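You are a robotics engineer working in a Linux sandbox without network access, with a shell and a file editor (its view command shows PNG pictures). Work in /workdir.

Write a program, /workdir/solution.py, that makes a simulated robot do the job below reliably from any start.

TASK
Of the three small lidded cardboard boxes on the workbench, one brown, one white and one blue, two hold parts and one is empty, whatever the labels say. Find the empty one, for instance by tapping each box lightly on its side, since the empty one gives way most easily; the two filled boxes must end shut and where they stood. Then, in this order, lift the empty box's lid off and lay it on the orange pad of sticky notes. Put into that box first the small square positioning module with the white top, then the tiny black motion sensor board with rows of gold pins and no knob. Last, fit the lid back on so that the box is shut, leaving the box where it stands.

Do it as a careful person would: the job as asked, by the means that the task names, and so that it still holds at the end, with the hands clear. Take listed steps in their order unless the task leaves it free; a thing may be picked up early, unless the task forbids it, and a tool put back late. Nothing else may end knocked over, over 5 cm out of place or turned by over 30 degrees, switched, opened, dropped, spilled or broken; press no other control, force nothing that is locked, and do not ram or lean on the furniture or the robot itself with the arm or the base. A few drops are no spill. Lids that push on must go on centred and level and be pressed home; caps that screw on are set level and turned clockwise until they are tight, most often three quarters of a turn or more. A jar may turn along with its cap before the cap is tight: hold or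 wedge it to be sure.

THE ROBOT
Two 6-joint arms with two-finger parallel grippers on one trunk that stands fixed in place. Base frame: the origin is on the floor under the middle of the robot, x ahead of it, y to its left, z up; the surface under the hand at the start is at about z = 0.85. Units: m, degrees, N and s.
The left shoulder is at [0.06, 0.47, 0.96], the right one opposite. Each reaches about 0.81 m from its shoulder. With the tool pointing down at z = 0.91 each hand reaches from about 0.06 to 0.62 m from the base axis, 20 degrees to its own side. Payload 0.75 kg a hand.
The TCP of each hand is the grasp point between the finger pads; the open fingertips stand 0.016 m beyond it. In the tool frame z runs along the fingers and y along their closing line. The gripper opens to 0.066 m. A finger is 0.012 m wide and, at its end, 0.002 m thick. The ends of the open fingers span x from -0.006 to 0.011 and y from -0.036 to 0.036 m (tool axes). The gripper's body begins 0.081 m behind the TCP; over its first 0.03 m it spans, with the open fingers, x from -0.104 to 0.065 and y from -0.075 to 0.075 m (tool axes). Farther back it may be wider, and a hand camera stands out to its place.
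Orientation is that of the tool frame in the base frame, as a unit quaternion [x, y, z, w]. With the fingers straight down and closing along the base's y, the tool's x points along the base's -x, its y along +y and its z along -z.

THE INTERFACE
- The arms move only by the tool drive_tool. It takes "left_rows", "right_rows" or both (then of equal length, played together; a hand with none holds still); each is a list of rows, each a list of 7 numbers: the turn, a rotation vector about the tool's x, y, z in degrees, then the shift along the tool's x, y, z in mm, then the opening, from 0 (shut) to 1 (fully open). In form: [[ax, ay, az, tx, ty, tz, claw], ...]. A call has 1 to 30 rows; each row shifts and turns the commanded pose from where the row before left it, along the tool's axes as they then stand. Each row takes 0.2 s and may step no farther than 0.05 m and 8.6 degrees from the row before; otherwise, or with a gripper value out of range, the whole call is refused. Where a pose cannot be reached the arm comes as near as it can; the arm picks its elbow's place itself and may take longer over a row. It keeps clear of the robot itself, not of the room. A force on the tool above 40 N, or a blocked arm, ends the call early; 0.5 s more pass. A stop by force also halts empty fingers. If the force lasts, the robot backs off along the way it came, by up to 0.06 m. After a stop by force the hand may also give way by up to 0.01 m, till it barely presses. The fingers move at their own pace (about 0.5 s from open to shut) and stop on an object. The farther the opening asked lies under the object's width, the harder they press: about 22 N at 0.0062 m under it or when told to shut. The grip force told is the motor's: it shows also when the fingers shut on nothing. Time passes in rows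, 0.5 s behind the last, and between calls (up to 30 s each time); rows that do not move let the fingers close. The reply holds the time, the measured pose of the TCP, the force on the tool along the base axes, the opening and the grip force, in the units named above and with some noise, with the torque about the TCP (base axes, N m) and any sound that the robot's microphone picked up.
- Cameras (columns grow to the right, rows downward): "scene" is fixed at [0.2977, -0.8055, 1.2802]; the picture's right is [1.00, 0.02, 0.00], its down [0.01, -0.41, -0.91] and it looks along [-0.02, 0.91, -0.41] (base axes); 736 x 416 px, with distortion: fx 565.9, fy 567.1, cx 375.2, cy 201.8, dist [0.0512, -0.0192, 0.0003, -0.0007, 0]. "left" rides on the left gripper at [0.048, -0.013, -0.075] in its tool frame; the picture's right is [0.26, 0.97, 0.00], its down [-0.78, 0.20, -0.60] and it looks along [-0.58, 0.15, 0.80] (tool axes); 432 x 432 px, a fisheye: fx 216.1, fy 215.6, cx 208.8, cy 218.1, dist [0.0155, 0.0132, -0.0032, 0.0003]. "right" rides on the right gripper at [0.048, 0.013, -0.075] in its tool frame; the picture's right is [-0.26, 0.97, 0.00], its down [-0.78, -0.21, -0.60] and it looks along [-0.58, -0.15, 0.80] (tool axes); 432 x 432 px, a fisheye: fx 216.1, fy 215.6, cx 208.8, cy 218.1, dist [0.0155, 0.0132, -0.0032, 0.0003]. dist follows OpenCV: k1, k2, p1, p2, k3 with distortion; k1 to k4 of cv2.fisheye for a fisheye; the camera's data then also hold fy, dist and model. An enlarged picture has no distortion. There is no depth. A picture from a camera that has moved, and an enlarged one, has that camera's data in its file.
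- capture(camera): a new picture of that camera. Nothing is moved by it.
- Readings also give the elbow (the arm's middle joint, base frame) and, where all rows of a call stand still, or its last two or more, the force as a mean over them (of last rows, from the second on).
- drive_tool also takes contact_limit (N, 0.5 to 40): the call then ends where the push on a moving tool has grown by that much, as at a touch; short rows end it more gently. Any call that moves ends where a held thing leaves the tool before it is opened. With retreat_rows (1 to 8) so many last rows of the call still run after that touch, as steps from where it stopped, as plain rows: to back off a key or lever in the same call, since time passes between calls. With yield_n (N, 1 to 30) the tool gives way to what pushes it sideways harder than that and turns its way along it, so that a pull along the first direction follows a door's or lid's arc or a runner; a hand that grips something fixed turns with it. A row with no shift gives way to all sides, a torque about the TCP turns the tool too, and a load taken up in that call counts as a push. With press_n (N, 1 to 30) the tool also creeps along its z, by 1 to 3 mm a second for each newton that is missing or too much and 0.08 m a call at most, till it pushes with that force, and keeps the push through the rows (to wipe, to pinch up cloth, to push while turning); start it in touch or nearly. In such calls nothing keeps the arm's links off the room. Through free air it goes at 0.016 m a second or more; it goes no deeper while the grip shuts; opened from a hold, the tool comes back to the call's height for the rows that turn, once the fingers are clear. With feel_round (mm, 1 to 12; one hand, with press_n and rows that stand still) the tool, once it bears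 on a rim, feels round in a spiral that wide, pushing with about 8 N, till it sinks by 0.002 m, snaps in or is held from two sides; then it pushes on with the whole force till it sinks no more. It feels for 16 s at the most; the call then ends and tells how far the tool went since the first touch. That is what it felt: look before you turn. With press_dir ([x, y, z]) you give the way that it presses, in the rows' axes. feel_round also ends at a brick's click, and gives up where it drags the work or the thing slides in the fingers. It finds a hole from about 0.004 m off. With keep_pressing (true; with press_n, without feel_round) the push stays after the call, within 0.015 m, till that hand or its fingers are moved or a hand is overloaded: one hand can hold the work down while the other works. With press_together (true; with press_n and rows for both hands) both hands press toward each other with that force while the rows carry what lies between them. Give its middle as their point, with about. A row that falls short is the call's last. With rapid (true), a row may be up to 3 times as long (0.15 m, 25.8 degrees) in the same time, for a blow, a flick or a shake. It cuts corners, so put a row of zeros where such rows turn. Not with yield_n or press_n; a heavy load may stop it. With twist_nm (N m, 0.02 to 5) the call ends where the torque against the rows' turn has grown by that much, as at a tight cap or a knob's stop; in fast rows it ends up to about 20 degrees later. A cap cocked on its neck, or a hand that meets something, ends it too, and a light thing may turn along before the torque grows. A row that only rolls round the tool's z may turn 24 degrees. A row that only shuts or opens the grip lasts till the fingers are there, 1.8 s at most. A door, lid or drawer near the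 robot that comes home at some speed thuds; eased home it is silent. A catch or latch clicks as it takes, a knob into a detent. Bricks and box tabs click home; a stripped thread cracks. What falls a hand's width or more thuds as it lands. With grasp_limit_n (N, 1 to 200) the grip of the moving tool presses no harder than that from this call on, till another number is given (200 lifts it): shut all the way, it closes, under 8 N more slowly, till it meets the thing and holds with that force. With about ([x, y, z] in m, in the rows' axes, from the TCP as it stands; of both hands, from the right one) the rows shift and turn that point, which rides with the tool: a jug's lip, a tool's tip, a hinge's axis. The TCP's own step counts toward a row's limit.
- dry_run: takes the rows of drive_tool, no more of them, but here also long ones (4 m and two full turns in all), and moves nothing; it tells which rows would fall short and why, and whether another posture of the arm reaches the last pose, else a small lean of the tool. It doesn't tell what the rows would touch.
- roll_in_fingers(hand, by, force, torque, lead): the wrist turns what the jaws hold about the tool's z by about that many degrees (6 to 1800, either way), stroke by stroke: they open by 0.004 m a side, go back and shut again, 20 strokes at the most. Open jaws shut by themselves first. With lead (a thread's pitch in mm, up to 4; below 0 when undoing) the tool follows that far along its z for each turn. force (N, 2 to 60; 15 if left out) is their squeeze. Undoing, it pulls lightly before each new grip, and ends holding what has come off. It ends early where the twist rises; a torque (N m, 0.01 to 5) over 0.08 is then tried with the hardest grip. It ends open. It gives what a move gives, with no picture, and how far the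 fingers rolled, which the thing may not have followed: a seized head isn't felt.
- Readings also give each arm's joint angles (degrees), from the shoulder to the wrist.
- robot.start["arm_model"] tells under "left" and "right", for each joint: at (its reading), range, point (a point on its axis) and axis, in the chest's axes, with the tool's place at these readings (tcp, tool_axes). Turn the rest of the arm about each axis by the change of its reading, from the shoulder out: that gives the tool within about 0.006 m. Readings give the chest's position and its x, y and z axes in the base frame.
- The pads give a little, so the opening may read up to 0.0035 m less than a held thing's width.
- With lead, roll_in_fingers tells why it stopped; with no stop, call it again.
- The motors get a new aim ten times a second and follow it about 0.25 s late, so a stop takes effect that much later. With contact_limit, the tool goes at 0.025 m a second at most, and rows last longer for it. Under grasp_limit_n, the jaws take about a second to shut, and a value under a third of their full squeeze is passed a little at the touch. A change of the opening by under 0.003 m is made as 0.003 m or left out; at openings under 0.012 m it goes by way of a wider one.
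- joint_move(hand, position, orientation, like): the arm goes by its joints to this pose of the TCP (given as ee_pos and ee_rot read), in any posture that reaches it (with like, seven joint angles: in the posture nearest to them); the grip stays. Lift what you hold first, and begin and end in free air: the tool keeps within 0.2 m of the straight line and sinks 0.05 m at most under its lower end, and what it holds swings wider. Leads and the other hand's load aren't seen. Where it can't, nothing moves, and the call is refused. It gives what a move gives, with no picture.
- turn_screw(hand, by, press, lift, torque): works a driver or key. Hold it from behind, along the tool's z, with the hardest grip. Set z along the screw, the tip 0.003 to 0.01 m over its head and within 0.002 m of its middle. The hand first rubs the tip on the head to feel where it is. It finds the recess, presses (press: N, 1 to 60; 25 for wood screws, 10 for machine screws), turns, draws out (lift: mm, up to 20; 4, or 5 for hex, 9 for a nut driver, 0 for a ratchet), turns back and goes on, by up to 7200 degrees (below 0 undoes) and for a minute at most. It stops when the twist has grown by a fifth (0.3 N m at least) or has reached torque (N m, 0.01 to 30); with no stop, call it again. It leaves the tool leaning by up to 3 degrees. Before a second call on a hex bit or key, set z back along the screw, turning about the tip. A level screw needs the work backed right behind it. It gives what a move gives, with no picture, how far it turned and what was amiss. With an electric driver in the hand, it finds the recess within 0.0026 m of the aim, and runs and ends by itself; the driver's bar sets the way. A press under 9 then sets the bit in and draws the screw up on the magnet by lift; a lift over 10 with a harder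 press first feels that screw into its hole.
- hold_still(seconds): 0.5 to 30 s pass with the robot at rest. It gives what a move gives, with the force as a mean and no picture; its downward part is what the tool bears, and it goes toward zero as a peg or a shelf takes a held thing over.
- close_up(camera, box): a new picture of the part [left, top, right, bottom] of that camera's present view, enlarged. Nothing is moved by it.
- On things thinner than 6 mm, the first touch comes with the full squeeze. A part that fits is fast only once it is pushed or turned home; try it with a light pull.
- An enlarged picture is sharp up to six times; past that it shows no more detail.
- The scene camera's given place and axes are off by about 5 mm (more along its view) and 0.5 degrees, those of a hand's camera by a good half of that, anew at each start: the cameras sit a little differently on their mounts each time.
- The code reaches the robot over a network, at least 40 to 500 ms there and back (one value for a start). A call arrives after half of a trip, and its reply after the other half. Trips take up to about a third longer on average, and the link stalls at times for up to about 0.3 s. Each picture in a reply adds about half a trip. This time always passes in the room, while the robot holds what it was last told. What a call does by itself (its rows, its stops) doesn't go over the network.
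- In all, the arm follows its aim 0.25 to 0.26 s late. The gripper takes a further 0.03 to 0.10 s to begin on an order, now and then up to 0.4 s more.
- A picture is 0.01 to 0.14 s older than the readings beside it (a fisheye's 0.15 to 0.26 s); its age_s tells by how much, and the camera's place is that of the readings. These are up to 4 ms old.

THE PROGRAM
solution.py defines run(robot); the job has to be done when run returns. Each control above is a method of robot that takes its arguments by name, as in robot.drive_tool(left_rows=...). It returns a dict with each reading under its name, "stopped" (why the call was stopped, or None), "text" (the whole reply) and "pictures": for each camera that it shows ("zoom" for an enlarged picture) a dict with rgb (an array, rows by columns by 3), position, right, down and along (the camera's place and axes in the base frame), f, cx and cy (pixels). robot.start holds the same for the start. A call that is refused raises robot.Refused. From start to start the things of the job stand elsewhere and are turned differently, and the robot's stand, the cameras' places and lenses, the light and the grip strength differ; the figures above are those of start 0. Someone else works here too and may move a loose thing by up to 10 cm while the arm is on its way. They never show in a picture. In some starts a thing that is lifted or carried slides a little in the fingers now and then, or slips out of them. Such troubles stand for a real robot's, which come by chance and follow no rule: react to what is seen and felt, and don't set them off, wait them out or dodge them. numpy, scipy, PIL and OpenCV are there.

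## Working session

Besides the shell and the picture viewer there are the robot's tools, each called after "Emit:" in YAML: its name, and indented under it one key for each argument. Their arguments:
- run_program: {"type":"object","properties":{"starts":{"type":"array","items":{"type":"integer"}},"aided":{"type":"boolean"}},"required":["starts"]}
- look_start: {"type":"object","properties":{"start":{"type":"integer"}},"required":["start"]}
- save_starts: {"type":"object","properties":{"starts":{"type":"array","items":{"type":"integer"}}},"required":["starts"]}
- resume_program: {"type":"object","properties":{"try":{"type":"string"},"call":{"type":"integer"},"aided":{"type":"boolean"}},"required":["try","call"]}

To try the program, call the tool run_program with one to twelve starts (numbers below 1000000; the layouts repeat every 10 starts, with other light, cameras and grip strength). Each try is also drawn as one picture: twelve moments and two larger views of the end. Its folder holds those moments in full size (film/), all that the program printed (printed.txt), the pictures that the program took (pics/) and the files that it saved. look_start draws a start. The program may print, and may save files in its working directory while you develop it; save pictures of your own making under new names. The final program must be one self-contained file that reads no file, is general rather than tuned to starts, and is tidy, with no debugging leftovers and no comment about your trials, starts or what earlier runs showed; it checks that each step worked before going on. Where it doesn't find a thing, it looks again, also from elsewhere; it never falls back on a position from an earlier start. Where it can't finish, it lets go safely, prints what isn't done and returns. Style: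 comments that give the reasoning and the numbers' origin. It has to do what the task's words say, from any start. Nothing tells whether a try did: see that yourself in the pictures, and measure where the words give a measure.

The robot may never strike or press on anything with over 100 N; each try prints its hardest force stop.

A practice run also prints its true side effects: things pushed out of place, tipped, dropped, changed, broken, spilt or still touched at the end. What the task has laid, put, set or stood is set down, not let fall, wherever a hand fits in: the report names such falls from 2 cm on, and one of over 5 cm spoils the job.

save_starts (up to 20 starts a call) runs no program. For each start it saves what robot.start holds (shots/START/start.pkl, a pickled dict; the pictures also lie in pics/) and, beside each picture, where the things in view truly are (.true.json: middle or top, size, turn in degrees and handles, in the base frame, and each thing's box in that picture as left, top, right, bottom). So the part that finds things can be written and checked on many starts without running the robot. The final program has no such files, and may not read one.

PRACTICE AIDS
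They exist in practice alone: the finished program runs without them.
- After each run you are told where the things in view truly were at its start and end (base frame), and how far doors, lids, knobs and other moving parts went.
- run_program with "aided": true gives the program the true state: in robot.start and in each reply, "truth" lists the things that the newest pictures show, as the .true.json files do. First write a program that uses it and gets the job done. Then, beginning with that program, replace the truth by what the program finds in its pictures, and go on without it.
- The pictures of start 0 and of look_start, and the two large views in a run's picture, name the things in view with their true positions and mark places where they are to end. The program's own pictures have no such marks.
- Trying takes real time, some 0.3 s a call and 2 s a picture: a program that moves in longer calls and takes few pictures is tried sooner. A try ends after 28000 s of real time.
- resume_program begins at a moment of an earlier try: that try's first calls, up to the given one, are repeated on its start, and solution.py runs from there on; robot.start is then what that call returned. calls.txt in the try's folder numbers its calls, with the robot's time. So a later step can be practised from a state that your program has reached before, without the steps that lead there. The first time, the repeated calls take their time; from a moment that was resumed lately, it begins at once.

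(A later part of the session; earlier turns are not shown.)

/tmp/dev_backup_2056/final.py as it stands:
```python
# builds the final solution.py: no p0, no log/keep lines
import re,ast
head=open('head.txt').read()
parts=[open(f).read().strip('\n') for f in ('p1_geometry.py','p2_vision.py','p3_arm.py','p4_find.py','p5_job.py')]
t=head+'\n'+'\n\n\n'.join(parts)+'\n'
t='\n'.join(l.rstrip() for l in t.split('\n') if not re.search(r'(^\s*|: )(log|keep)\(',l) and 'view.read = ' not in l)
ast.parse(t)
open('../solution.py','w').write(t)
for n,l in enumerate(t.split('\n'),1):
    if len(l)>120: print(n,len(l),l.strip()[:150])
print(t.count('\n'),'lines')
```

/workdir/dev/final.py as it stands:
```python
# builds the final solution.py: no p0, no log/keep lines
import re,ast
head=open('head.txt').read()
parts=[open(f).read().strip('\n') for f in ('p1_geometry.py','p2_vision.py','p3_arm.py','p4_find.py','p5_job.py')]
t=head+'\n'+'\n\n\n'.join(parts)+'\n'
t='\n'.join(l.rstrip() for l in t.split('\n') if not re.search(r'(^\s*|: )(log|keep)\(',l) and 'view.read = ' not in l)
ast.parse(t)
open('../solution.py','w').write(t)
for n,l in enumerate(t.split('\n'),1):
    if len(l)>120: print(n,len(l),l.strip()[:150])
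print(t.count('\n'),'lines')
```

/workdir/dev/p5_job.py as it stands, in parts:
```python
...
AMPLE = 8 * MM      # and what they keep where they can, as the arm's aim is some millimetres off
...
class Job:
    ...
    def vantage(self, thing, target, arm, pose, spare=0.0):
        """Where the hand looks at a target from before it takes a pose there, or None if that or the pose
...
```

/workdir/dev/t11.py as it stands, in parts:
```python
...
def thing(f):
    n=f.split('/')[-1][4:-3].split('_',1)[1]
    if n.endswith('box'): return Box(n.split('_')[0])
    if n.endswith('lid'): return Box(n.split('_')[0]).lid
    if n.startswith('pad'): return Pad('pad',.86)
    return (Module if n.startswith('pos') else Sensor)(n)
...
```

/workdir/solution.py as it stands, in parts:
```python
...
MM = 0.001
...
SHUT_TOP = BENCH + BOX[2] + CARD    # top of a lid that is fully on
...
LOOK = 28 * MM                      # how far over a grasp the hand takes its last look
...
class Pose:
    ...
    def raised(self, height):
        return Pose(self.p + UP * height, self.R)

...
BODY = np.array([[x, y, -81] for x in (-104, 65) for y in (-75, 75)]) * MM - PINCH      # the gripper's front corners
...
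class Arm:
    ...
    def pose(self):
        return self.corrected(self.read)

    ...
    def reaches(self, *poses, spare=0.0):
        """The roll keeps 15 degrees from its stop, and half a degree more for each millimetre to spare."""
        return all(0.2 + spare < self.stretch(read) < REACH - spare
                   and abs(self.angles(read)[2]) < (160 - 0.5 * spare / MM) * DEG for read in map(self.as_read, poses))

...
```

```bash
cd /workdir/dev && sed -n 830,1200p ../solution.py
```

```text
        disc = cv2.getStructuringElement(cv2.MORPH_ELLIPSE, (23, 23))     # 35 mm: just too wide for a part
        odd = sum(weight * np.minimum(cv2.morphologyEx(image, kind, disc), 0.35) for weight, image, kind in (
            (1, orange, cv2.MORPH_BLACKHAT), (0.3, bright, cv2.MORPH_TOPHAT), (0.3, bright, cv2.MORPH_BLACKHAT)))
        # Along every line through a blob it stands out; along an edge or a strip it does not.
        odd, reach = cv2.GaussianBlur(odd * plan.shown, (0, 0), 4 * MM / pitch), 20 * MM / pitch
        shifts = np.round([[reach * np.cos(a), reach * np.sin(a)] for a in np.arange(8) * np.pi / 8]).astype(int)
        score = odd - np.max([(np.roll(odd, s, (0, 1)) + np.roll(odd, -s, (0, 1))) / 2 for s in shifts], 0)
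        score *= np.linalg.norm(plan.local, axis=2) < 0.2
        blobs = [plan.points[index] for value, index in peaks(score, 25 * MM / pitch, 5) if value > 0.04]
        if not self.upset:
            return blobs
        # One that fell rolls up to 10 cm, and hardly stands out on the mat: all that ground is gone over.
        grid = sorted(product(*[np.arange(-2, 3) * 0.04] * 2, [0]), key=np.linalg.norm)[:-4]    # without its corners
        tiles = flat(self.pose.p, 0, plan.points[0, 0, 2])(grid)
        return ([point for point in blobs if apart(point, self.pose.p) < 0.15] +
                [point for point in tiles if apart(point, view.pose.p) < 0.2 and view.shows(view.project(point))] +
                [point for point in blobs if apart(point, self.pose.p) >= 0.15])

    def lookouts(self, arm, pose, target):
        return [pose.level_with(CARRY + 5 * MM) if target is self else target.lookout(arm, pose)]

    def spots(self, arm, grip, box):
        """The hand's poses that hold it just over the floor at a free end of the box, as near to
        that end as the fingers allow. Tilt, nearness to the middle and a tight fit add to the cost."""
        inside, wall = box.pose.inverse(), BOX / 2 - CARD
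        for spin in np.arange(4) * np.pi / 2:
            upright = box.pose.raised(self.size[2] + CARD - BOX[2]).spun(spin) @ grip.inverse()
            pose = arm.leaning(upright, 25 * MM)
            body = inside((pose @ grip)(block(self.size + [8 * MM, 8 * MM, 0])))      # with a berth for errors
            lift = CARD - BOX[2] + self.drop - body[:, 2].min()
            ends, backs = np.concatenate([inside(pose(finger(self.width + RELEASE, side, 0.05))).reshape(2, 4, 3)
                                          for side in (-1, 1)], 1) + UP * lift
            all_in = np.r_[body, ends, ends - (backs - ends) * ends[:, 2:] / (backs - ends)[:, 2:]]     # up to the rim
            low, high = all_in.min(0), all_in.max(0)
            room = wall[1] - (high[1] - low[1]) / 2
            for end in {-1, 1} - {box.taken_end}:
                along = end * (wall[0] - 1.5 * MM) - (high if end > 0 else low)[0]
                shift = np.array([along, -(low[1] + high[1]) / 2, lift])
                outward = end * (body[:, 0].mean() + along)
                cost = np.linalg.norm(upright.to(pose)[3:]) / DEG - outward / MM + 10 * max(0, 2.5 - room / MM)
                if room > 0:
                    yield cost, Pose(pose.p + box.pose.R @ shift, pose.R)


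class Module(Part):
    """A white square with a dark rim, on a slightly larger board."""

    size, face, width, period, drop = MODULE, MODULE_TOP, MODULE[1], np.pi / 2, 1.5 * MM
    pinch, headings = -5.2 * MM * UP, np.arange(4) * np.pi / 2

    def fit(self, view, start):
        """If it has fallen on its face, it shows the oblong shield on its back."""
        faces = [MODULE_TOP] + self.upset * [MODULE_SHIELD, MODULE_SHIELD[[1, 0, 2]]]
        return max((self.fit_face(view, start, face) for face in faces), key=lambda fit: fit[1])

    def fit_face(self, view, start, face):
        """Only edges from white to dark count, not the others a millimetre away. Tilt counts against
        the fit, since with it either face passes for the other, at a false height."""
        pose, quality = fit_outline([view], block_outline(face), start, (20 * MM, 3 * DEG, 3 * DEG), 1.2 * MM)
        edges = np.array([sides(face + wider * MM) for wider in (-0.8, 1)])
        uv = view.project(pose(np.linspace(edges[:, :, 0], edges[:, :, 1], 12)[1:-1]).swapaxes(0, 1))
        (inside, outside), shown = view.sample(uv).mean(-1), view.shows(uv).all(0)
        right = (inside > 0.7 * np.median(inside)) & (outside < 0.85 * inside) & shown
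        quality = min(quality, 0.08 + right.sum() / max(shown.sum(), 10))
        return flat(pose.p, pose.yaw), quality - 0.01 * max(0, pose.tilt / DEG - 5)

    def confirm(self, view, pose):
        top, rim = colours(view, pose, (13, 13), (9, 9)), colours(view, pose, (19, 19), (18.2, 18.2))
        return min(len(top), len(rim)) >= 20 and np.median(rim) < 0.65 * np.percentile(top.mean(1), 5)


class SensorBack(Thing):
    """The bare back of the sensor's board, with the pins standing up from a black strip near its +x end."""

    face, enough = SENSOR_BOARD, 0.62       # on the mat, a side may not stand out
    STRIP = Pose([7.5 * MM, 0, 0])

    def shade(self, view, pose):
        """How bright the strip's place is against the board; the pins hide up to half of it."""
        strip, board = colours(view, pose @ self.STRIP, (2, 9)), colours(view, pose, (9, 12))
        return np.percentile(strip.mean(1), 35) / np.median(board) if min(len(strip), len(board)) >= 20 else 1.0

    def fit(self, view, start):
        pose, quality = fit_outline([view], block_outline(self.face), start, (20 * MM, 3 * DEG, 3 * DEG), 1.2 * MM)
        ways = [flat(pose.p, pose.yaw + spin) for spin in (0, np.pi)]
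        return min(ways, key=lambda way: self.shade(view, way)), quality

    def confirm(self, view, pose):
        """Whether it has the strip, and beyond the pins' reach is plain and grey. Warm light makes it up to
        25 levels redder than blue. Where it gleams it is up to 175 levels bright; white things are over 220."""
        bare = Plan(view, pose @ Pose([-4 * MM, 0, 0]), 5.5 * MM, 0.5 * MM)
        red, green, blue = np.median(bare.rgb, (0, 1))
        return (self.shade(view, pose) < 0.6 and detail(bare).mean() < 0.02 and green < 195
                and -25 < red - blue < 38 and abs(green - (red + blue) / 2) < 10)


class Sensor(Part):
    """A black board with a row of pins on its back, known by the pattern of gold on its face."""

    size, period, drop, enough = SENSOR, 2 * np.pi, 3 * MM, 0.75
    play = 12 * MM      # held by its pins, it reads 10 mm narrower than its board
    SLOPES = np.array([[0, -33, 0], [67, 0, 0], [-67, 0, 0]]) * DEG     # propped on its pins; on either long edge

    # Width, pinch and headings for each way it may lie. On edge it is taken by the board's ends, with
    # the camera before its face; face down by the 8 mm row of pins, since the board is too flat on the bench.
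    GRASPS = {"face up": (SENSOR[1], np.array([0.5, 0, -8.5]) * MM, (0, np.pi)),
              "on edge": (SENSOR_BOARD[0], np.array([0.5, 0, -8.5]) * MM, (0,)),
              "face down": (SENSOR[1], SensorBack.STRIP.p - 6.5 * MM * UP, (0, np.pi))}

    # The middles and sizes of the gold pads in mm: five along either side, and four patches.
    PADS = [(side * x, -side * 7.7, 2.1, 2.5) for side in (-1, 1) for x in (8.4, 5.9, 3.35, 0.8, -7.4)]
    PADS += [(7.8, -3.3, 3.3, 2.8), (9.5, 3.55, 1.7, 2.7), (-4.4, 3.05, 2.8, 1.7), (2.4, -2.9, 3.0, 1.2)]

    def __init__(self, name):
        super().__init__(name)
        x, y = np.meshgrid(np.arange(-100, 101) / 10, np.arange(-80, 81) / 10)
        pads = sum((abs(x - a) < length / 2) & (abs(y - b) < width / 2) for a, b, length, width in self.PADS)
        self.pattern = cv2.GaussianBlur(pads.astype(np.float32), (0, 0), 5)[::5, ::5]
        self.points = np.dstack([x, y, 0 * x])[::5, ::5].reshape(-1, 3) * MM
        self.lie = "face up"
        self.width, self.pinch, self.headings = self.GRASPS[self.lie]

    def see(self, view, expected, radius, held=False):
        """Also notes the way it lies, which in the fingers cannot change."""
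        for lie, pose in self.lies(view, expected, radius, held):
            if lie == self.lie or not held:
                self.lie = lie
                self.width, self.pinch, self.headings = self.GRASPS[lie]
                return pose
        return None

    def lies(self, view, expected, radius, held):
        """The ways in which its board can be seen to lie, each with the pose of the block round it."""
        board = super().see(view, expected.raised(-6 * MM), radius, held)
        if board and board.bank < 0.5:
            yield "face up", flat(board.p, board.yaw) @ Pose(np.array([2.4, 0, 6]) * MM)
        elif board:
            yield "on edge", flat(board.p, np.arctan2(*board.R[1::-1, 2])) @ Pose(np.array([-2, 0, 5]) * MM)
        level = max(expected.p[2] - 10 * MM, BENCH + 3 * MM)
        board = self.upset and SensorBack(self.name).see(view, expected.level_with(level), radius)
        if board:
            yield "face down", board.raised(10 * MM)

    def starts(self, view, expected, radius):
        """Correlates the pattern with the picture's green less blue, which only gold has much of."""
        found, sight = [], unit(expected.p - view.pose.p)
        for slope, yaw in product(self.SLOPES[:3 if self.upset else 1], np.arange(0, 360, 8) * DEG):
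            axes = turn(UP * yaw) @ turn(slope)
            if -sight @ axes[:, 2] > 0.25:      # its face shows
                cast = axes - np.outer(sight / sight[2], axes[2])       # along the line of sight onto a level plane
                half = radius / np.linalg.norm(cast[:, :2], axis=0) + np.array([13, 11]) * MM
                plan = Plan(view, Pose(expected.p, cast), half, 0.5 * MM)
                gold = cv2.GaussianBlur(plan.rgb[..., 1] - plan.rgb[..., 2], (0, 0), 1)
                _, score, _, (column, row) = cv2.minMaxLoc(cv2.matchTemplate(gold, self.pattern, cv2.TM_CCOEFF_NORMED))
                middle = plan.points[row + len(self.pattern) // 2, column + len(self.pattern.T) // 2]
                found.append((score, Pose(middle, axes)))
        return [pose for _, pose in sorted(found, key=lambda entry: -entry[0])[:6 if self.upset else 3]]

    def fit(self, view, start):
        gold = cv2.GaussianBlur(view.rgb[..., 1] - view.rgb[..., 2], (0, 0), 0.4 * MM / view.pixel_size(start.p))
        wanted = unit(self.pattern.ravel() - self.pattern.mean())

        def misfit(twist):
            u, v = view.project(start.moved(twist)(self.points)).T
            seen = map_coordinates(gold, [v, u], output=float, order=1, mode="nearest")
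            return np.r_[unit(seen - seen.mean() + 1e-6) - wanted, 0.3 * twist[3:5]]

        result = least_squares(misfit, np.zeros(6), x_scale=np.repeat([MM, 3 * DEG], 3), max_nfev=30)
        return start.moved(result.x), 1 - result.cost      # the correlation, as both are unit vectors


# ---------------------------------------------------------------- the job

TRIES = 12          # for each step
ROOM = 1.5 * MM     # the least that the fingers keep from other things
AMPLE = 8 * MM      # and what they keep where they can, as the arm's aim is some millimetres off
ASTRAY = 15 * MM    # the shift at which a box is slid back; the two arms' measurements differ by up to a centimetre
FAR = 100           # the least cost, in degrees of lean, of a place out of reach, which takes a stop on the way

# Rows of places from which the left hand searches, as x, ys and heading; the right hand's are their mirror
# image. Between its fingertips and the picture's edge, a hand has the whole of a thing as large as the pad in
# view over a strip only 10 cm wide. So the first three rows lie 8 cm apart, and cover the bench from its front
# edge on. The last two look from the side, at what a box hides.
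STATIONS = [(x, (0.08, 0.25, 0.42), 180) for x in (0.37, 0.29, 0.45)]
STATIONS += [(0.4, (0.02, 0.17, 0.34, 0.51), 90), (0.5, (0.1, 0.27, 0.44), 90)]
AHEAD = (0.35, 0.0)     # where a search begins if nothing better is known


class Job:
    def __init__(self, robot):
        self.arms = [Arm(robot, side) for side in ("left", "right")]
        self.boxes = [Box(colour) for colour in ("white", "blue", "brown")]
        self.pad = Pad("pad of sticky notes", BENCH + PAD[2])
        self.parts = [Module("positioning module"), Sensor("motion sensor board")]
        self.loose = [box.lid for box in self.boxes] + [self.pad] + self.parts
        self.arm = self.arms[1]                 # the one at work; it is parked before the other moves
        self.held, self.grip = None, None       # what it holds, and that thing's pose in the hand
        self.origin = None                      # where that thing was taken from
        self.misses = 0                         # searches that did not find everything

    # -- getting about

    def travel(self, target):
        """Goes over everything on the bench to the target. An empty hand goes higher and faster."""
        here = self.arm.pose
        height = CARRY + (0 if self.held else min(0.03, apart(here.p, target.p) / 3))
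        height += FULL_OPENING / 2 * max(here.bank, target.bank)        # for the lower finger
        way = [pose.level_with(height) for pose in (here, target) if pose.p[2] < height]
        self.arm.move(*way, target, step=20 * MM if self.held else 35 * MM)

    def park(self):
        self.travel(self.arm.corrected(self.arm.home))
        self.arm.command(self.arm.home)

    def use(self, arm):
        if arm is not self.arm:
            self.park()
            self.arm = arm
            arm.command(arm.home)

    def go_over(self, box):
        """Brings a hand close over a box, with all of it in view: the one that has to lean and roll least."""
        options = []
        for arm, spin in product([arm for arm in self.arms if arm.ready], (0, np.pi)):
            pose = box.lookout(arm, hand(box.pose.p, box.pose.yaw + spin))
            options.append((pose.tilt + 0.3 * abs(arm.angles(pose)[2]) + 0.2 * (arm is not self.arm), arm, pose))
        _, arm, pose = min(options, key=lambda option: option[0])
        self.use(arm)
        self.travel(pose)

    # -- finding

    def stations(self, near, rows=STATIONS):
        """Places to search from, row by row, and in each row the nearest first. After a miss they lie
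        3 cm off, each time in a new direction, so that no search repeats another."""
        shift = turn(UP * self.misses * 137 * DEG)[0] * (0.03 if self.misses else 0)
        for x, ys, heading in rows:
            poses = [(arm, hand(shift + [x, y * arm.sign, 1.04], heading * arm.sign * DEG))
                     for arm in self.arms for y in ys]
            for arm, pose in sorted(poses, key=lambda entry: apart(entry[1].p, near)):
                yield arm, arm.leaning(pose)

    def close_view(self, thing, points, margin):
        """An enlarged picture of where a thing is thought to be. A box hides a part behind it."""
        view = self.arm.close_view(points, margin)
        for box in (box for box in self.boxes if box.pose and thing in self.parts):
            crossing = box.pose.inverse()(onto_height(view.pose.p, points.mean(0), box.pose.p[2]))
            if (abs(crossing) > LID / 2)[:2].any():
                view.hide(box.pose(corners(BOX)))
        return view

    def note(self, thing, pose):
        """Takes note of where a thing was seen, if it was. One that lies level keeps the arm's frame true."""
        if pose:
            thing.place(self.arm.set_level(pose, thing.rest) if thing.rest else pose)
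            thing.seen_from = self.arm, self.arm.pose, (self.arm.level, self.arm.roll, self.arm.rise)
        return pose is not None

    def scan(self, things):
        """Looks for the things from where the hand is, and yields those that it finds."""
        wide, close = self.arm.wide_view(), {}
        for thing in things:
            radius = (30 if thing.upset and thing in self.parts else 15) * MM
            for point in thing.guesses(wide):
                if tuple(point) not in close:
                    around = point + corners(0.85 * np.hypot(*thing.size[:2]))
                    close[tuple(point)] = self.close_view(thing, around, radius)
                view = close[tuple(point)]
                pose = thing.see(view, Pose(point), radius)
                # The arm's frame may have been corrected since the picture was taken.
                if self.note(thing, pose and self.arm.pose @ self.arm.camera @ view.pose.inverse() @ pose):
                    yield thing
                    break

    def search(self, things):
        """Searches for those of the things whose place is not known. Returns those that it missed."""
        known = [thing.pose.p for thing in things if thing.lost and thing.pose]
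        for arm, pose in self.stations(known[0] if known else AHEAD):
            lost = [thing for thing in things if thing.lost]
            if lost and arm.ready:
                self.use(arm)
                self.travel(pose)
                list(self.scan(lost))
        missed = [thing for thing in things if thing.lost]
        self.misses += bool(missed)
        return missed

    def find(self, *things):
        missed = self.search(things)
        if missed:
            raise Trouble("not found: " + ", ".join(thing.name for thing in missed))

    def sight(self, thing, slack):
        """Measures a thing from where the hand is. Returns the view if it is within the slack of where
        it was expected; if not, what was planned no longer holds."""
        expected = thing.pose
        view = self.close_view(thing, expected(block(thing.size)), slack)
        if not self.note(thing, thing.see(view, expected, slack)):
            thing.lost = True
            list(self.scan([thing]))
        elif apart(thing.pose.p, expected.p) < slack and abs((expected.inverse() @ thing.pose).yaw) < 20 * DEG:
            view.pose = self.arm.pose @ self.arm.camera
            return view
        return None

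    def look(self, thing, slack):
        view = self.sight(thing, slack)
        if not view:
            raise Trouble(f"the {thing.name} is not where it was expected")
        return view

    def look_again(self, thing, pose, slack):
        """Moves on with the hand turned alike, and measures anew the thing that was just measured.
        If that lies level, the two sights give the hand's roll."""
        before = thing.pose, self.arm.pose
        self.arm.move(pose)
        self.look(thing, slack + apart(pose.p, before[1].p) / 10)      # what a roll that is 6 degrees off adds
        if thing.rest:
            thing.place(self.arm.set_roll(thing.pose, *before))

    def prepare(self):
        """Calibrates each arm: its camera on its fingers, and its frame on a lid or the pad."""
        for arm in (arm for arm in self.arms if not arm.ready):
            self.use(arm)
            calibrated = arm.calibrate_camera()
            stations = self.stations(AHEAD, STATIONS[:2])
            for pose in (pose for owner, pose in stations if owner is arm and not arm.ready):
                self.travel(pose)
                calibrated = calibrated or arm.calibrate_camera()
                mark = calibrated and next(self.scan([thing for thing in self.loose if thing.rest]), None)
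                if mark:
                    self.align(mark)

    def align(self, mark):
        """Looks at a level thing from either side of it, with the hand turned alike."""
        arm = self.arm
        middle = arm.leaning(hand(mark.pose.p + 0.07 * UP, arm.sign * np.pi / 2) @ Pose([-0.025, 0, 0]), 30 * MM)
        self.travel(middle @ Pose([0, -0.03, 0]))
        self.look(mark, 30 * MM)
        self.look_again(mark, middle @ Pose([0, 0.03, 0]), 15 * MM)
        arm.ready = True

    # -- planning

    def clearance(self, thing, points):
        """How far the points stay from the other things; below 0 within them. Height counts fivefold,
        since the fingertips pass only 1.5 mm over what a lid lies on."""
        others = [other for other in self.loose + self.boxes if other is not thing and other.pose and not other.lost]
        return min(np.c_[abs(local[:, :2]) - other.size[:2] / 2, 5 * local[:, 2]].max(1).min()
                   for other in others for local in [other.pose.inverse()(points)])

    def room_at(self, thing, place):
        """The room, at most ample, that the thing and the fingers have at a place. The bench is known to be
        there from the foremost box to the hindmost thing, and is taken to go on for 10 cm to either side.
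        Beyond that the room dwindles to nothing in 24 mm, which is as far as a box reaches from its middle."""
        seen = np.array([other.pose.p[:2] for other in self.loose + self.boxes if other.pose])
        low = min(box.pose.p[0] for box in self.boxes if box.pose), seen[:, 1].min() - 0.1
        beyond = max(0, *(low - place.p[:2]), *(place.p[:2] - seen.max(0) - [0.01, 0.1]))
        grasps = (place.level_with(BENCH + thing.size[2]) @ hand(thing.pinch, heading) for heading in thing.headings)
        return min(AMPLE - beyond / 3, self.clearance(thing, footprint(place, thing.size)),
                   max(self.clearance(thing, grasp(fingers(thing.width + 2 * thing.gap))) for grasp in grasps))

    def vantage(self, thing, target, arm, pose, spare=0.0):
        """Where the hand looks at a target from before it takes a pose there, or None if that or the pose
        is out of reach. What it holds may slip out, so it keeps behind the foremost thing on the bench."""
        front = min(other.pose.p[0] for other in self.loose + self.boxes if other.pose) - 10 * MM
        for place in thing.lookouts(arm, pose, target):
            if place.p[0] > front and arm.reaches(pose, spare=spare) and arm.reaches(place, spare=spare - 10 * MM):
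                return place
        return None
```

```bash
cd /workdir/dev && sed -n 1200,1570p ../solution.py
```

```text
    def spot(self, thing, target, arm, grip, start, spare=0.0):
        """The best pose for a hand that comes from the start to put a thing on or into a target, after its cost.
        Where none is in reach, a grip that leans costs less, since the hand gets 3.5 mm farther with each degree."""
        options = [(cost + 0.05 * np.linalg.norm(start.to(pose)[3:]) / DEG, pose)
                   for cost, pose in thing.spots(arm, grip, target) if self.vantage(thing, target, arm, pose, spare)]
        short = apart(target.pose.p, arm.shoulder) - apart(grip.inverse()(WRIST), UP)
        return min(options, key=lambda option: option[0], default=(FAR + max(0, short - 0.4) / (2 * MM), None))

    def plan(self, thing, targets):
        """The arm and the grasp, in the thing's axes, that take it to the targets with the least lean and with
        room for the hand. The closing line slopes as the thing does, so both fingers go as deep."""
        options = []
        arms = [arm for arm in self.arms if arm.ready]
        for arm, heading, lean in product(arms, thing.headings, np.arange(-25, 36, 2.5) * DEG):
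            # A leaning fingertip's corner, and the lower finger at a sloping thing, dip toward the bench.
            grasp = hand(thing.pinch + UP * 4 * MM * (abs(np.sin(lean)) + thing.pose.bank), heading, lean)
            pose = thing.pose @ grasp
            if (pose(BODY)[:, 2].min() > SHUT_TOP + AMPLE and arm.reaches(thing.pose @ grasp.raised(LOOK), spare=10 * MM)
                    and self.vantage(thing, thing, arm, pose, 10 * MM)):
                room = self.clearance(thing, pose(fingers(thing.span)))
                cost = pose.tilt / DEG + 5 * max(0, AMPLE - room) / MM + 3 * FAR * (room < ROOM)
                cost += sum(self.spot(thing, target, arm, grasp.inverse(), pose, 10 * MM)[0] for target in targets)
                options.append((cost + 2 * (arm is not self.arm) + 20 * apart(pose.p, arm.shoulder), arm, grasp, room))
        cost, arm, grasp, room = min(options, key=lambda option: option[0], default=(FAR, None, None, -np.inf))
        # Pushing comes last, since a lid that lies on a box may have hooked it, and then takes it along.
        if room < ROOM and (arm or thing.pose.tilt > 5 * DEG) and self.push_clear(thing):
            raise Trouble(f"the fingers had no room at the {thing.name}, so it was pushed along")
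        if room < -3 * MM:
            thing.lost = True
            raise Trouble(f"there is no way to get at the {thing.name}")
        return arm, grasp

    def pushes(self, thing):
        """The ways to push a thing toward a place with room: their cost, the arm, and its first and last pose.
        Pushed at one point, a thing turns aside more and more, so a push ends after 4 cm for a new look."""
        body = thing.pose(block(thing.size))
        here = flat(thing.pose.p, thing.pose.yaw, max(BENCH, body[:, 2].min() - 2 * MM) + 3 * MM)
        tight = min(self.clearance(thing, footprint(here, thing.size)), 2 * MM) - 4 * MM
        for heading in here.yaw + np.arange(24) * 15 * DEG:
            way, across = turn(UP * heading).T[:2]
            gained, length = 0, None
            for distance in np.arange(10, 131, 5) * MM:
                place = Pose(here.p + way * distance, here.R)
                if gained == AMPLE or self.clearance(thing, footprint(place, thing.size)) < tight:
                    break
                if self.room_at(thing, place) > gained:
                    gained, length = self.room_at(thing, place), distance
            behind = ((body - here.p) @ way).min() - 3 * MM
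            for arm, aside, spin in product(self.arms, np.array([0, -0.3, 0.3]) * thing.width, (-np.pi / 2, np.pi / 2)):
                if length and arm.ready:
                    stops = np.r_[np.arange(-8 * MM, length, 12 * MM), length]
                    points = here.p + way * (behind + stops[:, None]) + across * aside
                    poses = [arm.leaning(hand(point, heading + spin), 10 * MM) for point in points]
                    room = min(self.clearance(thing, pose(fingers(0))) for pose in poses)
                    if arm.reaches(*poses) and room > -1.5 * MM:      # the fingers' slanting sides may graze a rim
                        cost = length / MM + 3 * abs(aside) / MM + poses[0].tilt / DEG + 10 * max(0, 5 - room / MM)
                        cost += 15 * abs(np.sin(2 * (heading - here.yaw))) + 50 * (AMPLE - gained) / MM
                        yield cost, arm, poses[0], poses[:5][-1]

    # -- handling

    def seize(self, thing, *targets):
        """Grips a thing so that it can be brought to any of the targets."""
        self.find(thing, *targets)
        arm, grasp = self.plan(thing, targets)
        self.use(arm)
        self.travel(self.vantage(thing, thing, arm, thing.pose @ grasp))
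        arm.grip(thing.span)
        self.look(thing, 20 * MM)
        self.look_again(thing, thing.pose @ grasp.raised(LOOK), 8 * MM)
        arm.settle(thing.pose @ grasp.raised(HOVER), 2 * MM)
        thing.rest = None
        # At a part or a sloping lid, a fingertip may meet the bench a little early.
        arm.settle(thing.pose @ grasp, early=3 * MM if thing in self.parts else 4 * MM * thing.pose.bank)
        arm.grip(0, thing.squeeze)
        if abs(arm.width - thing.width) > thing.play:
            arm.grip(thing.span)
            raise Trouble(f"the fingers did not get hold of the {thing.name}")
        self.held, self.grip, self.origin = thing, arm.pose.inverse() @ thing.pose, thing.pose
        self.grip.p[1] = 0      # the fingers centre it

    def take(self, thing, *targets):
        self.seize(thing, *targets)
        self.arm.move(self.arm.pose.raised(10 * MM), step=4 * MM, touching=True)
        self.arm.move(self.arm.pose.level_with(max(CARRY, self.arm.pose.p[2])))
        self.regard()

    def push_clear(self, thing):
        """Pushes a thing away from what it lies against or leans on, with the tips of the shut fingers.
        Returns whether there was a way to; for the lid of a shut box there is none."""
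        _, arm, first, last = min(self.pushes(thing), key=lambda push: push[0], default=(None,) * 4)
        if arm is None or thing.rest == SHUT_TOP:
            return False
        self.use(arm)
        before = thing.pose
        self.travel(first.level_with(CARRY + 15 * MM))
        self.sight(thing, 20 * MM)
        arm.grip(0, thing.squeeze)
        first, last = (Pose(pose.p + (thing.pose.p - before.p) * [1, 1, 0], pose.R) for pose in (first, last))
        arm.settle(first.raised(20 * MM), 2 * MM)
        arm.settle(first, 1.5 * MM)
        thing.pose, thing.rest, thing.lost = Pose(thing.pose.p + last.p - first.p, thing.pose.R), None, True
        arm.move(last, step=5 * MM, touching=True)
        arm.move(Pose(last.p + 5 * MM * unit(first.p - last.p), last.R), touching=True)
        return True

    def regard(self):
        """Measures how the held thing sits in the fingers, where it may slide."""
        thing, arm = self.held, self.arm
        expected, arm.load = arm.pose @ self.grip, None
        view = arm.close_view(expected(block(thing.size)), 8 * MM)
        pose = thing.see(view, expected, 8 * MM, held=True)
        if thing in self.parts:     # the fingers hide so much of it that only its direction is sure
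            point = pose.p if pose else expected.p
            height = expected.p[2] + np.clip(point[2] - expected.p[2], -3 * MM, MM)
            pose = Pose(onto_height(view.pose.p, point, height), expected.R)
        if not pose:
            raise Trouble(f"the {thing.name} does not sit right in the fingers")
        self.grip = arm.pose.inverse() @ pose.spun_toward(expected)
        arm.load = self.grip(block(thing.size))

    def aim(self, target):
        """The hand's pose that puts the held thing on or into the target."""
        pose = self.spot(self.held, target, self.arm, self.grip, self.arm.pose)[1]
        if pose is None:
            self.put_aside(target.pose.p)
            raise Trouble(f"the {target.name} is too far to get to in one go")
        return pose

    def bring(self, target):
        """Carries the held thing up to the target, and measures both there. Returns the view of the target."""
        for _ in range(3):
            self.travel(self.vantage(self.held, target, self.arm, self.aim(target)))
            self.regard()
            view = self.sight(target, 20 * MM)
            if view:
                return view
            if target.lost:
                break
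        raise Trouble(f"the {target.name} is not where it was expected")

    def release(self, gap):
        """Opens the fingers by the gap and draws them up."""
        thing, arm = self.held, self.arm
        thing.pose, self.held, arm.load = arm.pose @ self.grip, None, None
        arm.grip(arm.width + gap)
        arm.move(arm.pose.raised(LOOK), step=8 * MM, touching=True)
        arm.grip(FULL_OPENING)

    def set_down(self, pose):
        self.travel(pose.raised(8 * MM))
        self.arm.settle(pose.raised(8 * MM), 2 * MM)
        self.arm.move(pose.raised(-MM), step=3 * MM, touching=True)
        self.release(10 * MM)

    def put_aside(self, near):
        """Sets the held thing down on the free piece of bench that is nearest to a point, turned if need be."""
        thing, arm = self.held, self.arm
        shifts = [(x, y, 0) for x in np.arange(-0.2, 0.2, 0.01) for y in np.arange(-0.4, 0.4, 0.01)]
        for shift, spin in product(sorted(shifts, key=np.linalg.norm), np.array([0, 45, -45, 90, -90]) * DEG):
            place = flat(near + shift, (arm.pose @ self.grip).yaw + spin, BENCH + thing.size[2])
            pose = place @ self.grip.inverse()
            if arm.reaches(pose.raised(LOOK), spare=10 * MM) and self.room_at(thing, place) == AMPLE:
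                return self.set_down(pose)
        raise Trouble(f"there is no room to set the {thing.name} down")

    def recover(self):
        """After a trouble: puts back what is still held, gives up for lost what has slipped out, and parks."""
        thing, arm = self.held, self.arm
        arm.move(arm.pose.level_with(max(CARRY, arm.pose.p[2])), step=8 * MM, touching=True)
        arm.command(arm.aim)
        if thing:
            arm.grip(0, thing.squeeze)
            if arm.width > 4 * MM:
                self.set_down(self.origin @ self.grip.inverse())
            else:
                thing.pose, thing.lost, self.held, arm.load = arm.pose @ self.grip, True, None, None
        arm.grip(FULL_OPENING)
        self.park()

    def check_lid(self, lid, target):
        """Looks whether the lid that was just let go lies level on the target. One that rides on a
        box's rim has a corner 6.5 mm too high, and is 5 degrees off unless it rides on all of it."""
        self.look(lid, 12 * MM)
        seat = target.pose.raised(target.lid_rise)
        off = abs(lid.pose(corners(LID))[:, 2] - seat.p[2]).max()
        if lid.pose.tilt > 2.8 * DEG or off > 4.5 * MM or apart(lid.pose.p, seat.p) > 12 * MM:
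            raise Trouble(f"the {lid.name} does not sit right on the {target.name}")
        lid.rest = SHUT_TOP if target is lid.box else target.rest + target.lid_rise
        self.note(lid, lid.pose)
        if target is lid.box and target.shift() > ASTRAY:
            raise Trouble(f"the {target.name} is {target.shift() / MM:.0f} mm from where it stood")

    def fit_lid(self, box):
        """The lid has half a millimetre of play, less than the arm's aim. So it goes on like a shoe
        box's: tipped, one corner hooked over the box's corner, drawn against it and lowered level."""
        arm = self.arm
        # From 4 cm short of its place, the lid still leaves half of the box in view.
        self.look_again(box, (self.aim(box) @ Pose([-0.04, 0, 0])).level_with(arm.pose.p[2]), 8 * MM)
        self.regard()
        rim = box.pose.spun_toward(self.aim(box) @ self.grip)
        corner = np.r_[np.sign(rim.inverse()(arm.shoulder)[:2]), 0]     # the nearest: tipping then saves reach
        axis = unit(np.cross(UP, corner * BOX[[1, 0, 2]]))              # the diagonal across that corner

        # A failed try may have shifted the box. This one then slides it back, but by less than half
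        # its width, so that a lid that has not caught still stays on top.
        box.stood = box.stood or rim
        box.pose = rim.moved(rim.to(box.stood.spun_toward(rim)) / max(1, box.shift() / (20 * MM)))

        def at(beyond, depth, tilt, rim=rim):
            """The lid's low corner so many mm beyond the box's on both sides and under its rim."""
            pivot = Pose(corner * (BOX / 2 + beyond * MM) - UP * depth * MM, turn(axis * tilt * DEG))
            return rim @ pivot @ Pose(UP * LID[2] - corner * BOX / 2) @ self.grip.inverse()

        # Under 1 mm deep the corner does not hook; from 6 mm the lid rests on the rim and drags the box
        # along. It truly goes about a millimetre deeper than reckoned; further tries vary the depth.
        depth = (2.2, 1.2, 3.2)[box.fittings % 3]
        box.fittings += 1
        arm.move(at(6, -28, 13), step=15 * MM)      # high over the rim, as a long move may end 13 mm too low
        arm.move(at(6, -15, 13), step=10 * MM)
        arm.settle(at(6, -5, 13), 2 * MM)
        arm.settle(at(6, depth, 13))
        arm.settle(at(1, depth, 13))
        # From here on it is drawn without a step back, and too far, so that it stays in touch while it
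        # is lowered. The light box slides along, and is taken back.
        arm.move(at(-3, depth, 13), touching=True)
        arm.move(*[at(-3 - 7 * k, depth + 2 * k ** 3, 13 * (1 - k)) for k in np.arange(1, 7) / 6], touching=True)
        arm.move(at(1, 5.5, 0, box.pose), step=4 * MM, touching=True)
        arm.move(at(1, 9, 0, box.pose), step=4 * MM, touching=True)     # 2.5 mm past home, to press it on
        self.release(14 * MM)
        self.check_lid(box.lid, box)

    # -- the steps

    def survey(self):
        """Finds everything, so that the fingers can keep clear of it. What is still missing in the end
        is searched for by the step that needs it, if any does."""
        for arm in self.arms:
            arm.command(arm.home)
        for _ in range(3):
            self.prepare()
            if not self.search(self.loose):
                break
        # A search may see only part of a lid, which is too poor a sight for keep_shut() to compare with.
        for box in (box for box in self.boxes[1:] if not box.lid.lost):
            self.go_over(box)
            self.sight(box.lid, 20 * MM)
            box.stood = box.pose

    def open_if_empty(self, box):
        """Lifts the lid and looks into the box. An empty box's lid goes on the pad, any other back on."""
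        self.take(box.lid, *{None: (box, self.pad), True: (self.pad,), False: (box,)}[box.empty])
        if not box.empty:
            # Shadows on bare card make up to 5 % of detail, a few parts 25 % or more.
            box.empty = bool(box.contents(self.bring(box))[0][0] < 0.14)
            print(f"The {box.name} is {'empty' if box.empty else 'filled'}.")
        if box.empty:
            self.bring(self.pad)
            self.set_down(self.aim(self.pad))
            self.check_lid(box.lid, self.pad)
        else:
            self.fit_lid(box)

    def has_come_in(self, box):
        """Looks whether there is more in the box than before."""
        self.find(box)
        self.go_over(box)
        filling, end = box.contents(self.look(box, 20 * MM))
        # Each part adds 10 % or more of detail; the sensor, if it fell upside down, as much of darkness.
        if all(filling < box.filling + [0.06, 0.09]):
            return False
        box.filling, box.taken_end = filling, end
        return True

    def put_in(self, part, box):
        if part.lost and self.has_come_in(box):
            return
        self.take(part, box)
        self.bring(box)
        pose = self.aim(box)
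        self.travel(pose.level_with(CARRY))
        self.arm.settle(pose.level_with(box.pose.p[2] + 12 * MM), 1.5 * MM)
        # It may come to rest on the other part, if that lies amiss, but not on the rim.
        if abs(self.arm.move(pose, step=10 * MM, touching=True)[2]) > 8 * MM:
            raise Trouble(f"the {part.name} does not go into the {box.name}")
        self.release(RELEASE)
        part.lost = True
        if not self.has_come_in(box):
            raise Trouble(f"the {part.name} is not in the {box.name}")

    def shut(self, box):
        self.take(box.lid, box)
        self.bring(box)
        self.fit_lid(box)

    def slide_back(self, box):
        """Slides a shut box back to where it stood, by its lid."""
        self.seize(box.lid, box)
        box.place(box.stood)
        seat = box.pose.raised(box.lid_rise).spun_toward(box.lid.pose)
        self.arm.move(seat @ self.grip.inverse(), step=5 * MM, touching=True)
        self.release(14 * MM)
        self.check_lid(box.lid, box)

    def keep_shut(self, box):
        """Looks whether a box is still shut and in place, and puts it right if not; a light touch at a lid's
        edge levers it up. It is seen from the same pose and in the same frame as before, so the readings'
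        errors drop out."""
        lid = box.lid
        if lid.rest != SHUT_TOP:
            return self.shut(box)
        if box.shift() > ASTRAY:
            return self.slide_back(box)
        self.find(lid)
        arm, pose, frame = lid.seen_from
        self.use(arm)
        arm.level, arm.roll, arm.rise = frame
        self.travel(pose)
        lid.rest = None
        if not self.sight(lid, 12 * MM) and lid.pose.tilt < 12 * DEG and lid.pose.p[2] > SHUT_TOP - 4 * MM:
            box.place(flat(lid.pose.p, lid.pose.yaw, box.rest))     # lying so, it has moved along with its box
        self.check_lid(lid, box)

    def attempt(self, step, *things):
        """Does a step. Each one begins by finding what it needs, so after a trouble it can begin anew."""
        for count in range(TRIES):
            try:
                if count:
                    self.recover()
                return step(*things)
            except Trouble as trouble:
                print(f"Trouble: {trouble}.")
                for thing in things:
                    thing.upset = True
        raise Trouble(f"no success in {TRIES} tries")


def run(robot):
    job = Job(robot)
    to_do = ["find the empty box and lay its lid on the pad", "put the positioning module in",
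             "put the motion sensor board in", "fit the lid back on", "see that the filled boxes are shut and in place"]
    try:
        job.attempt(job.survey)
        for box in job.boxes:
            job.attempt(job.open_if_empty, box)
            if box.empty:
                break
        else:
            raise Trouble("none of the boxes looks empty")
        to_do.pop(0)
        for part in job.parts:
            job.attempt(job.put_in, part, box)
            to_do.pop(0)
        job.attempt(job.shut, box)
        to_do.pop(0)
        for other in job.boxes:
            if other is not box:
                job.attempt(job.keep_shut, other)
        print(f"Done: both parts are in the {box.name}, and all three boxes are shut.")
    except (Trouble, robot.Refused) as trouble:
        print(f"Giving up ({trouble}). Not done: {'; '.join(to_do)}.")
    try:
        job.recover()
    except (Trouble, robot.Refused) as trouble:
        print(f"The {job.arm.side} hand could not be cleared: {trouble}.")
```

```bash
cd /workdir/dev && cat ed.py && python3 - <<'E'
import glob
for f in glob.glob('p5_job.py'):
    s=open(f).read()
    old="""            if (pose(BODY)[:, 2].min() > SHUT_TOP + AMPLE and arm.reaches(thing.pose @ grasp.raised(LOOK), spare=10 * MM)
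                    and self.vantage(thing, thing, arm, pose, 10 * MM)):
"""
    new="""            if (pose(BODY)[:, 2].min() > SHUT_TOP + AMPLE and self.vantage(thing, thing, arm, pose, 10 * MM)
                    and arm.reaches(thing.pose @ grasp.raised(LOOK), spare=10 * MM)):
"""
    assert s.count(old)==1
    open(f,'w').write(s.replace(old,new))
E
python3 final.py && python3 -c "import ast;ast.parse(open('../solution.py').read())" && (python3 -m pyflakes ../solution.py 2>&1 | head) ; cp ../solution.py final_085.py
```

```text
class F:
    def __init__(s,n): s.n='/workdir/dev/'+n; s.t=open(s.n).read()
    def __enter__(s): return s
    def __exit__(s,*e):
        if e[0] is None: open(s.n,'w').write(s.t)
    def rep(s,a,b):
        assert s.t.count(a)==1,(s.t.count(a),a); s.t=s.t.replace(a,b)
    def cut(s,a,b,new):
        assert s.t.count(a)==1,(s.t.count(a),a); i=s.t.index(a); j=s.t.index(b,i+len(a)) if b else len(s.t); s.t=s.t[:i]+new+s.t[j:]
1565 lines
python3.13: No module named pyflakes
```

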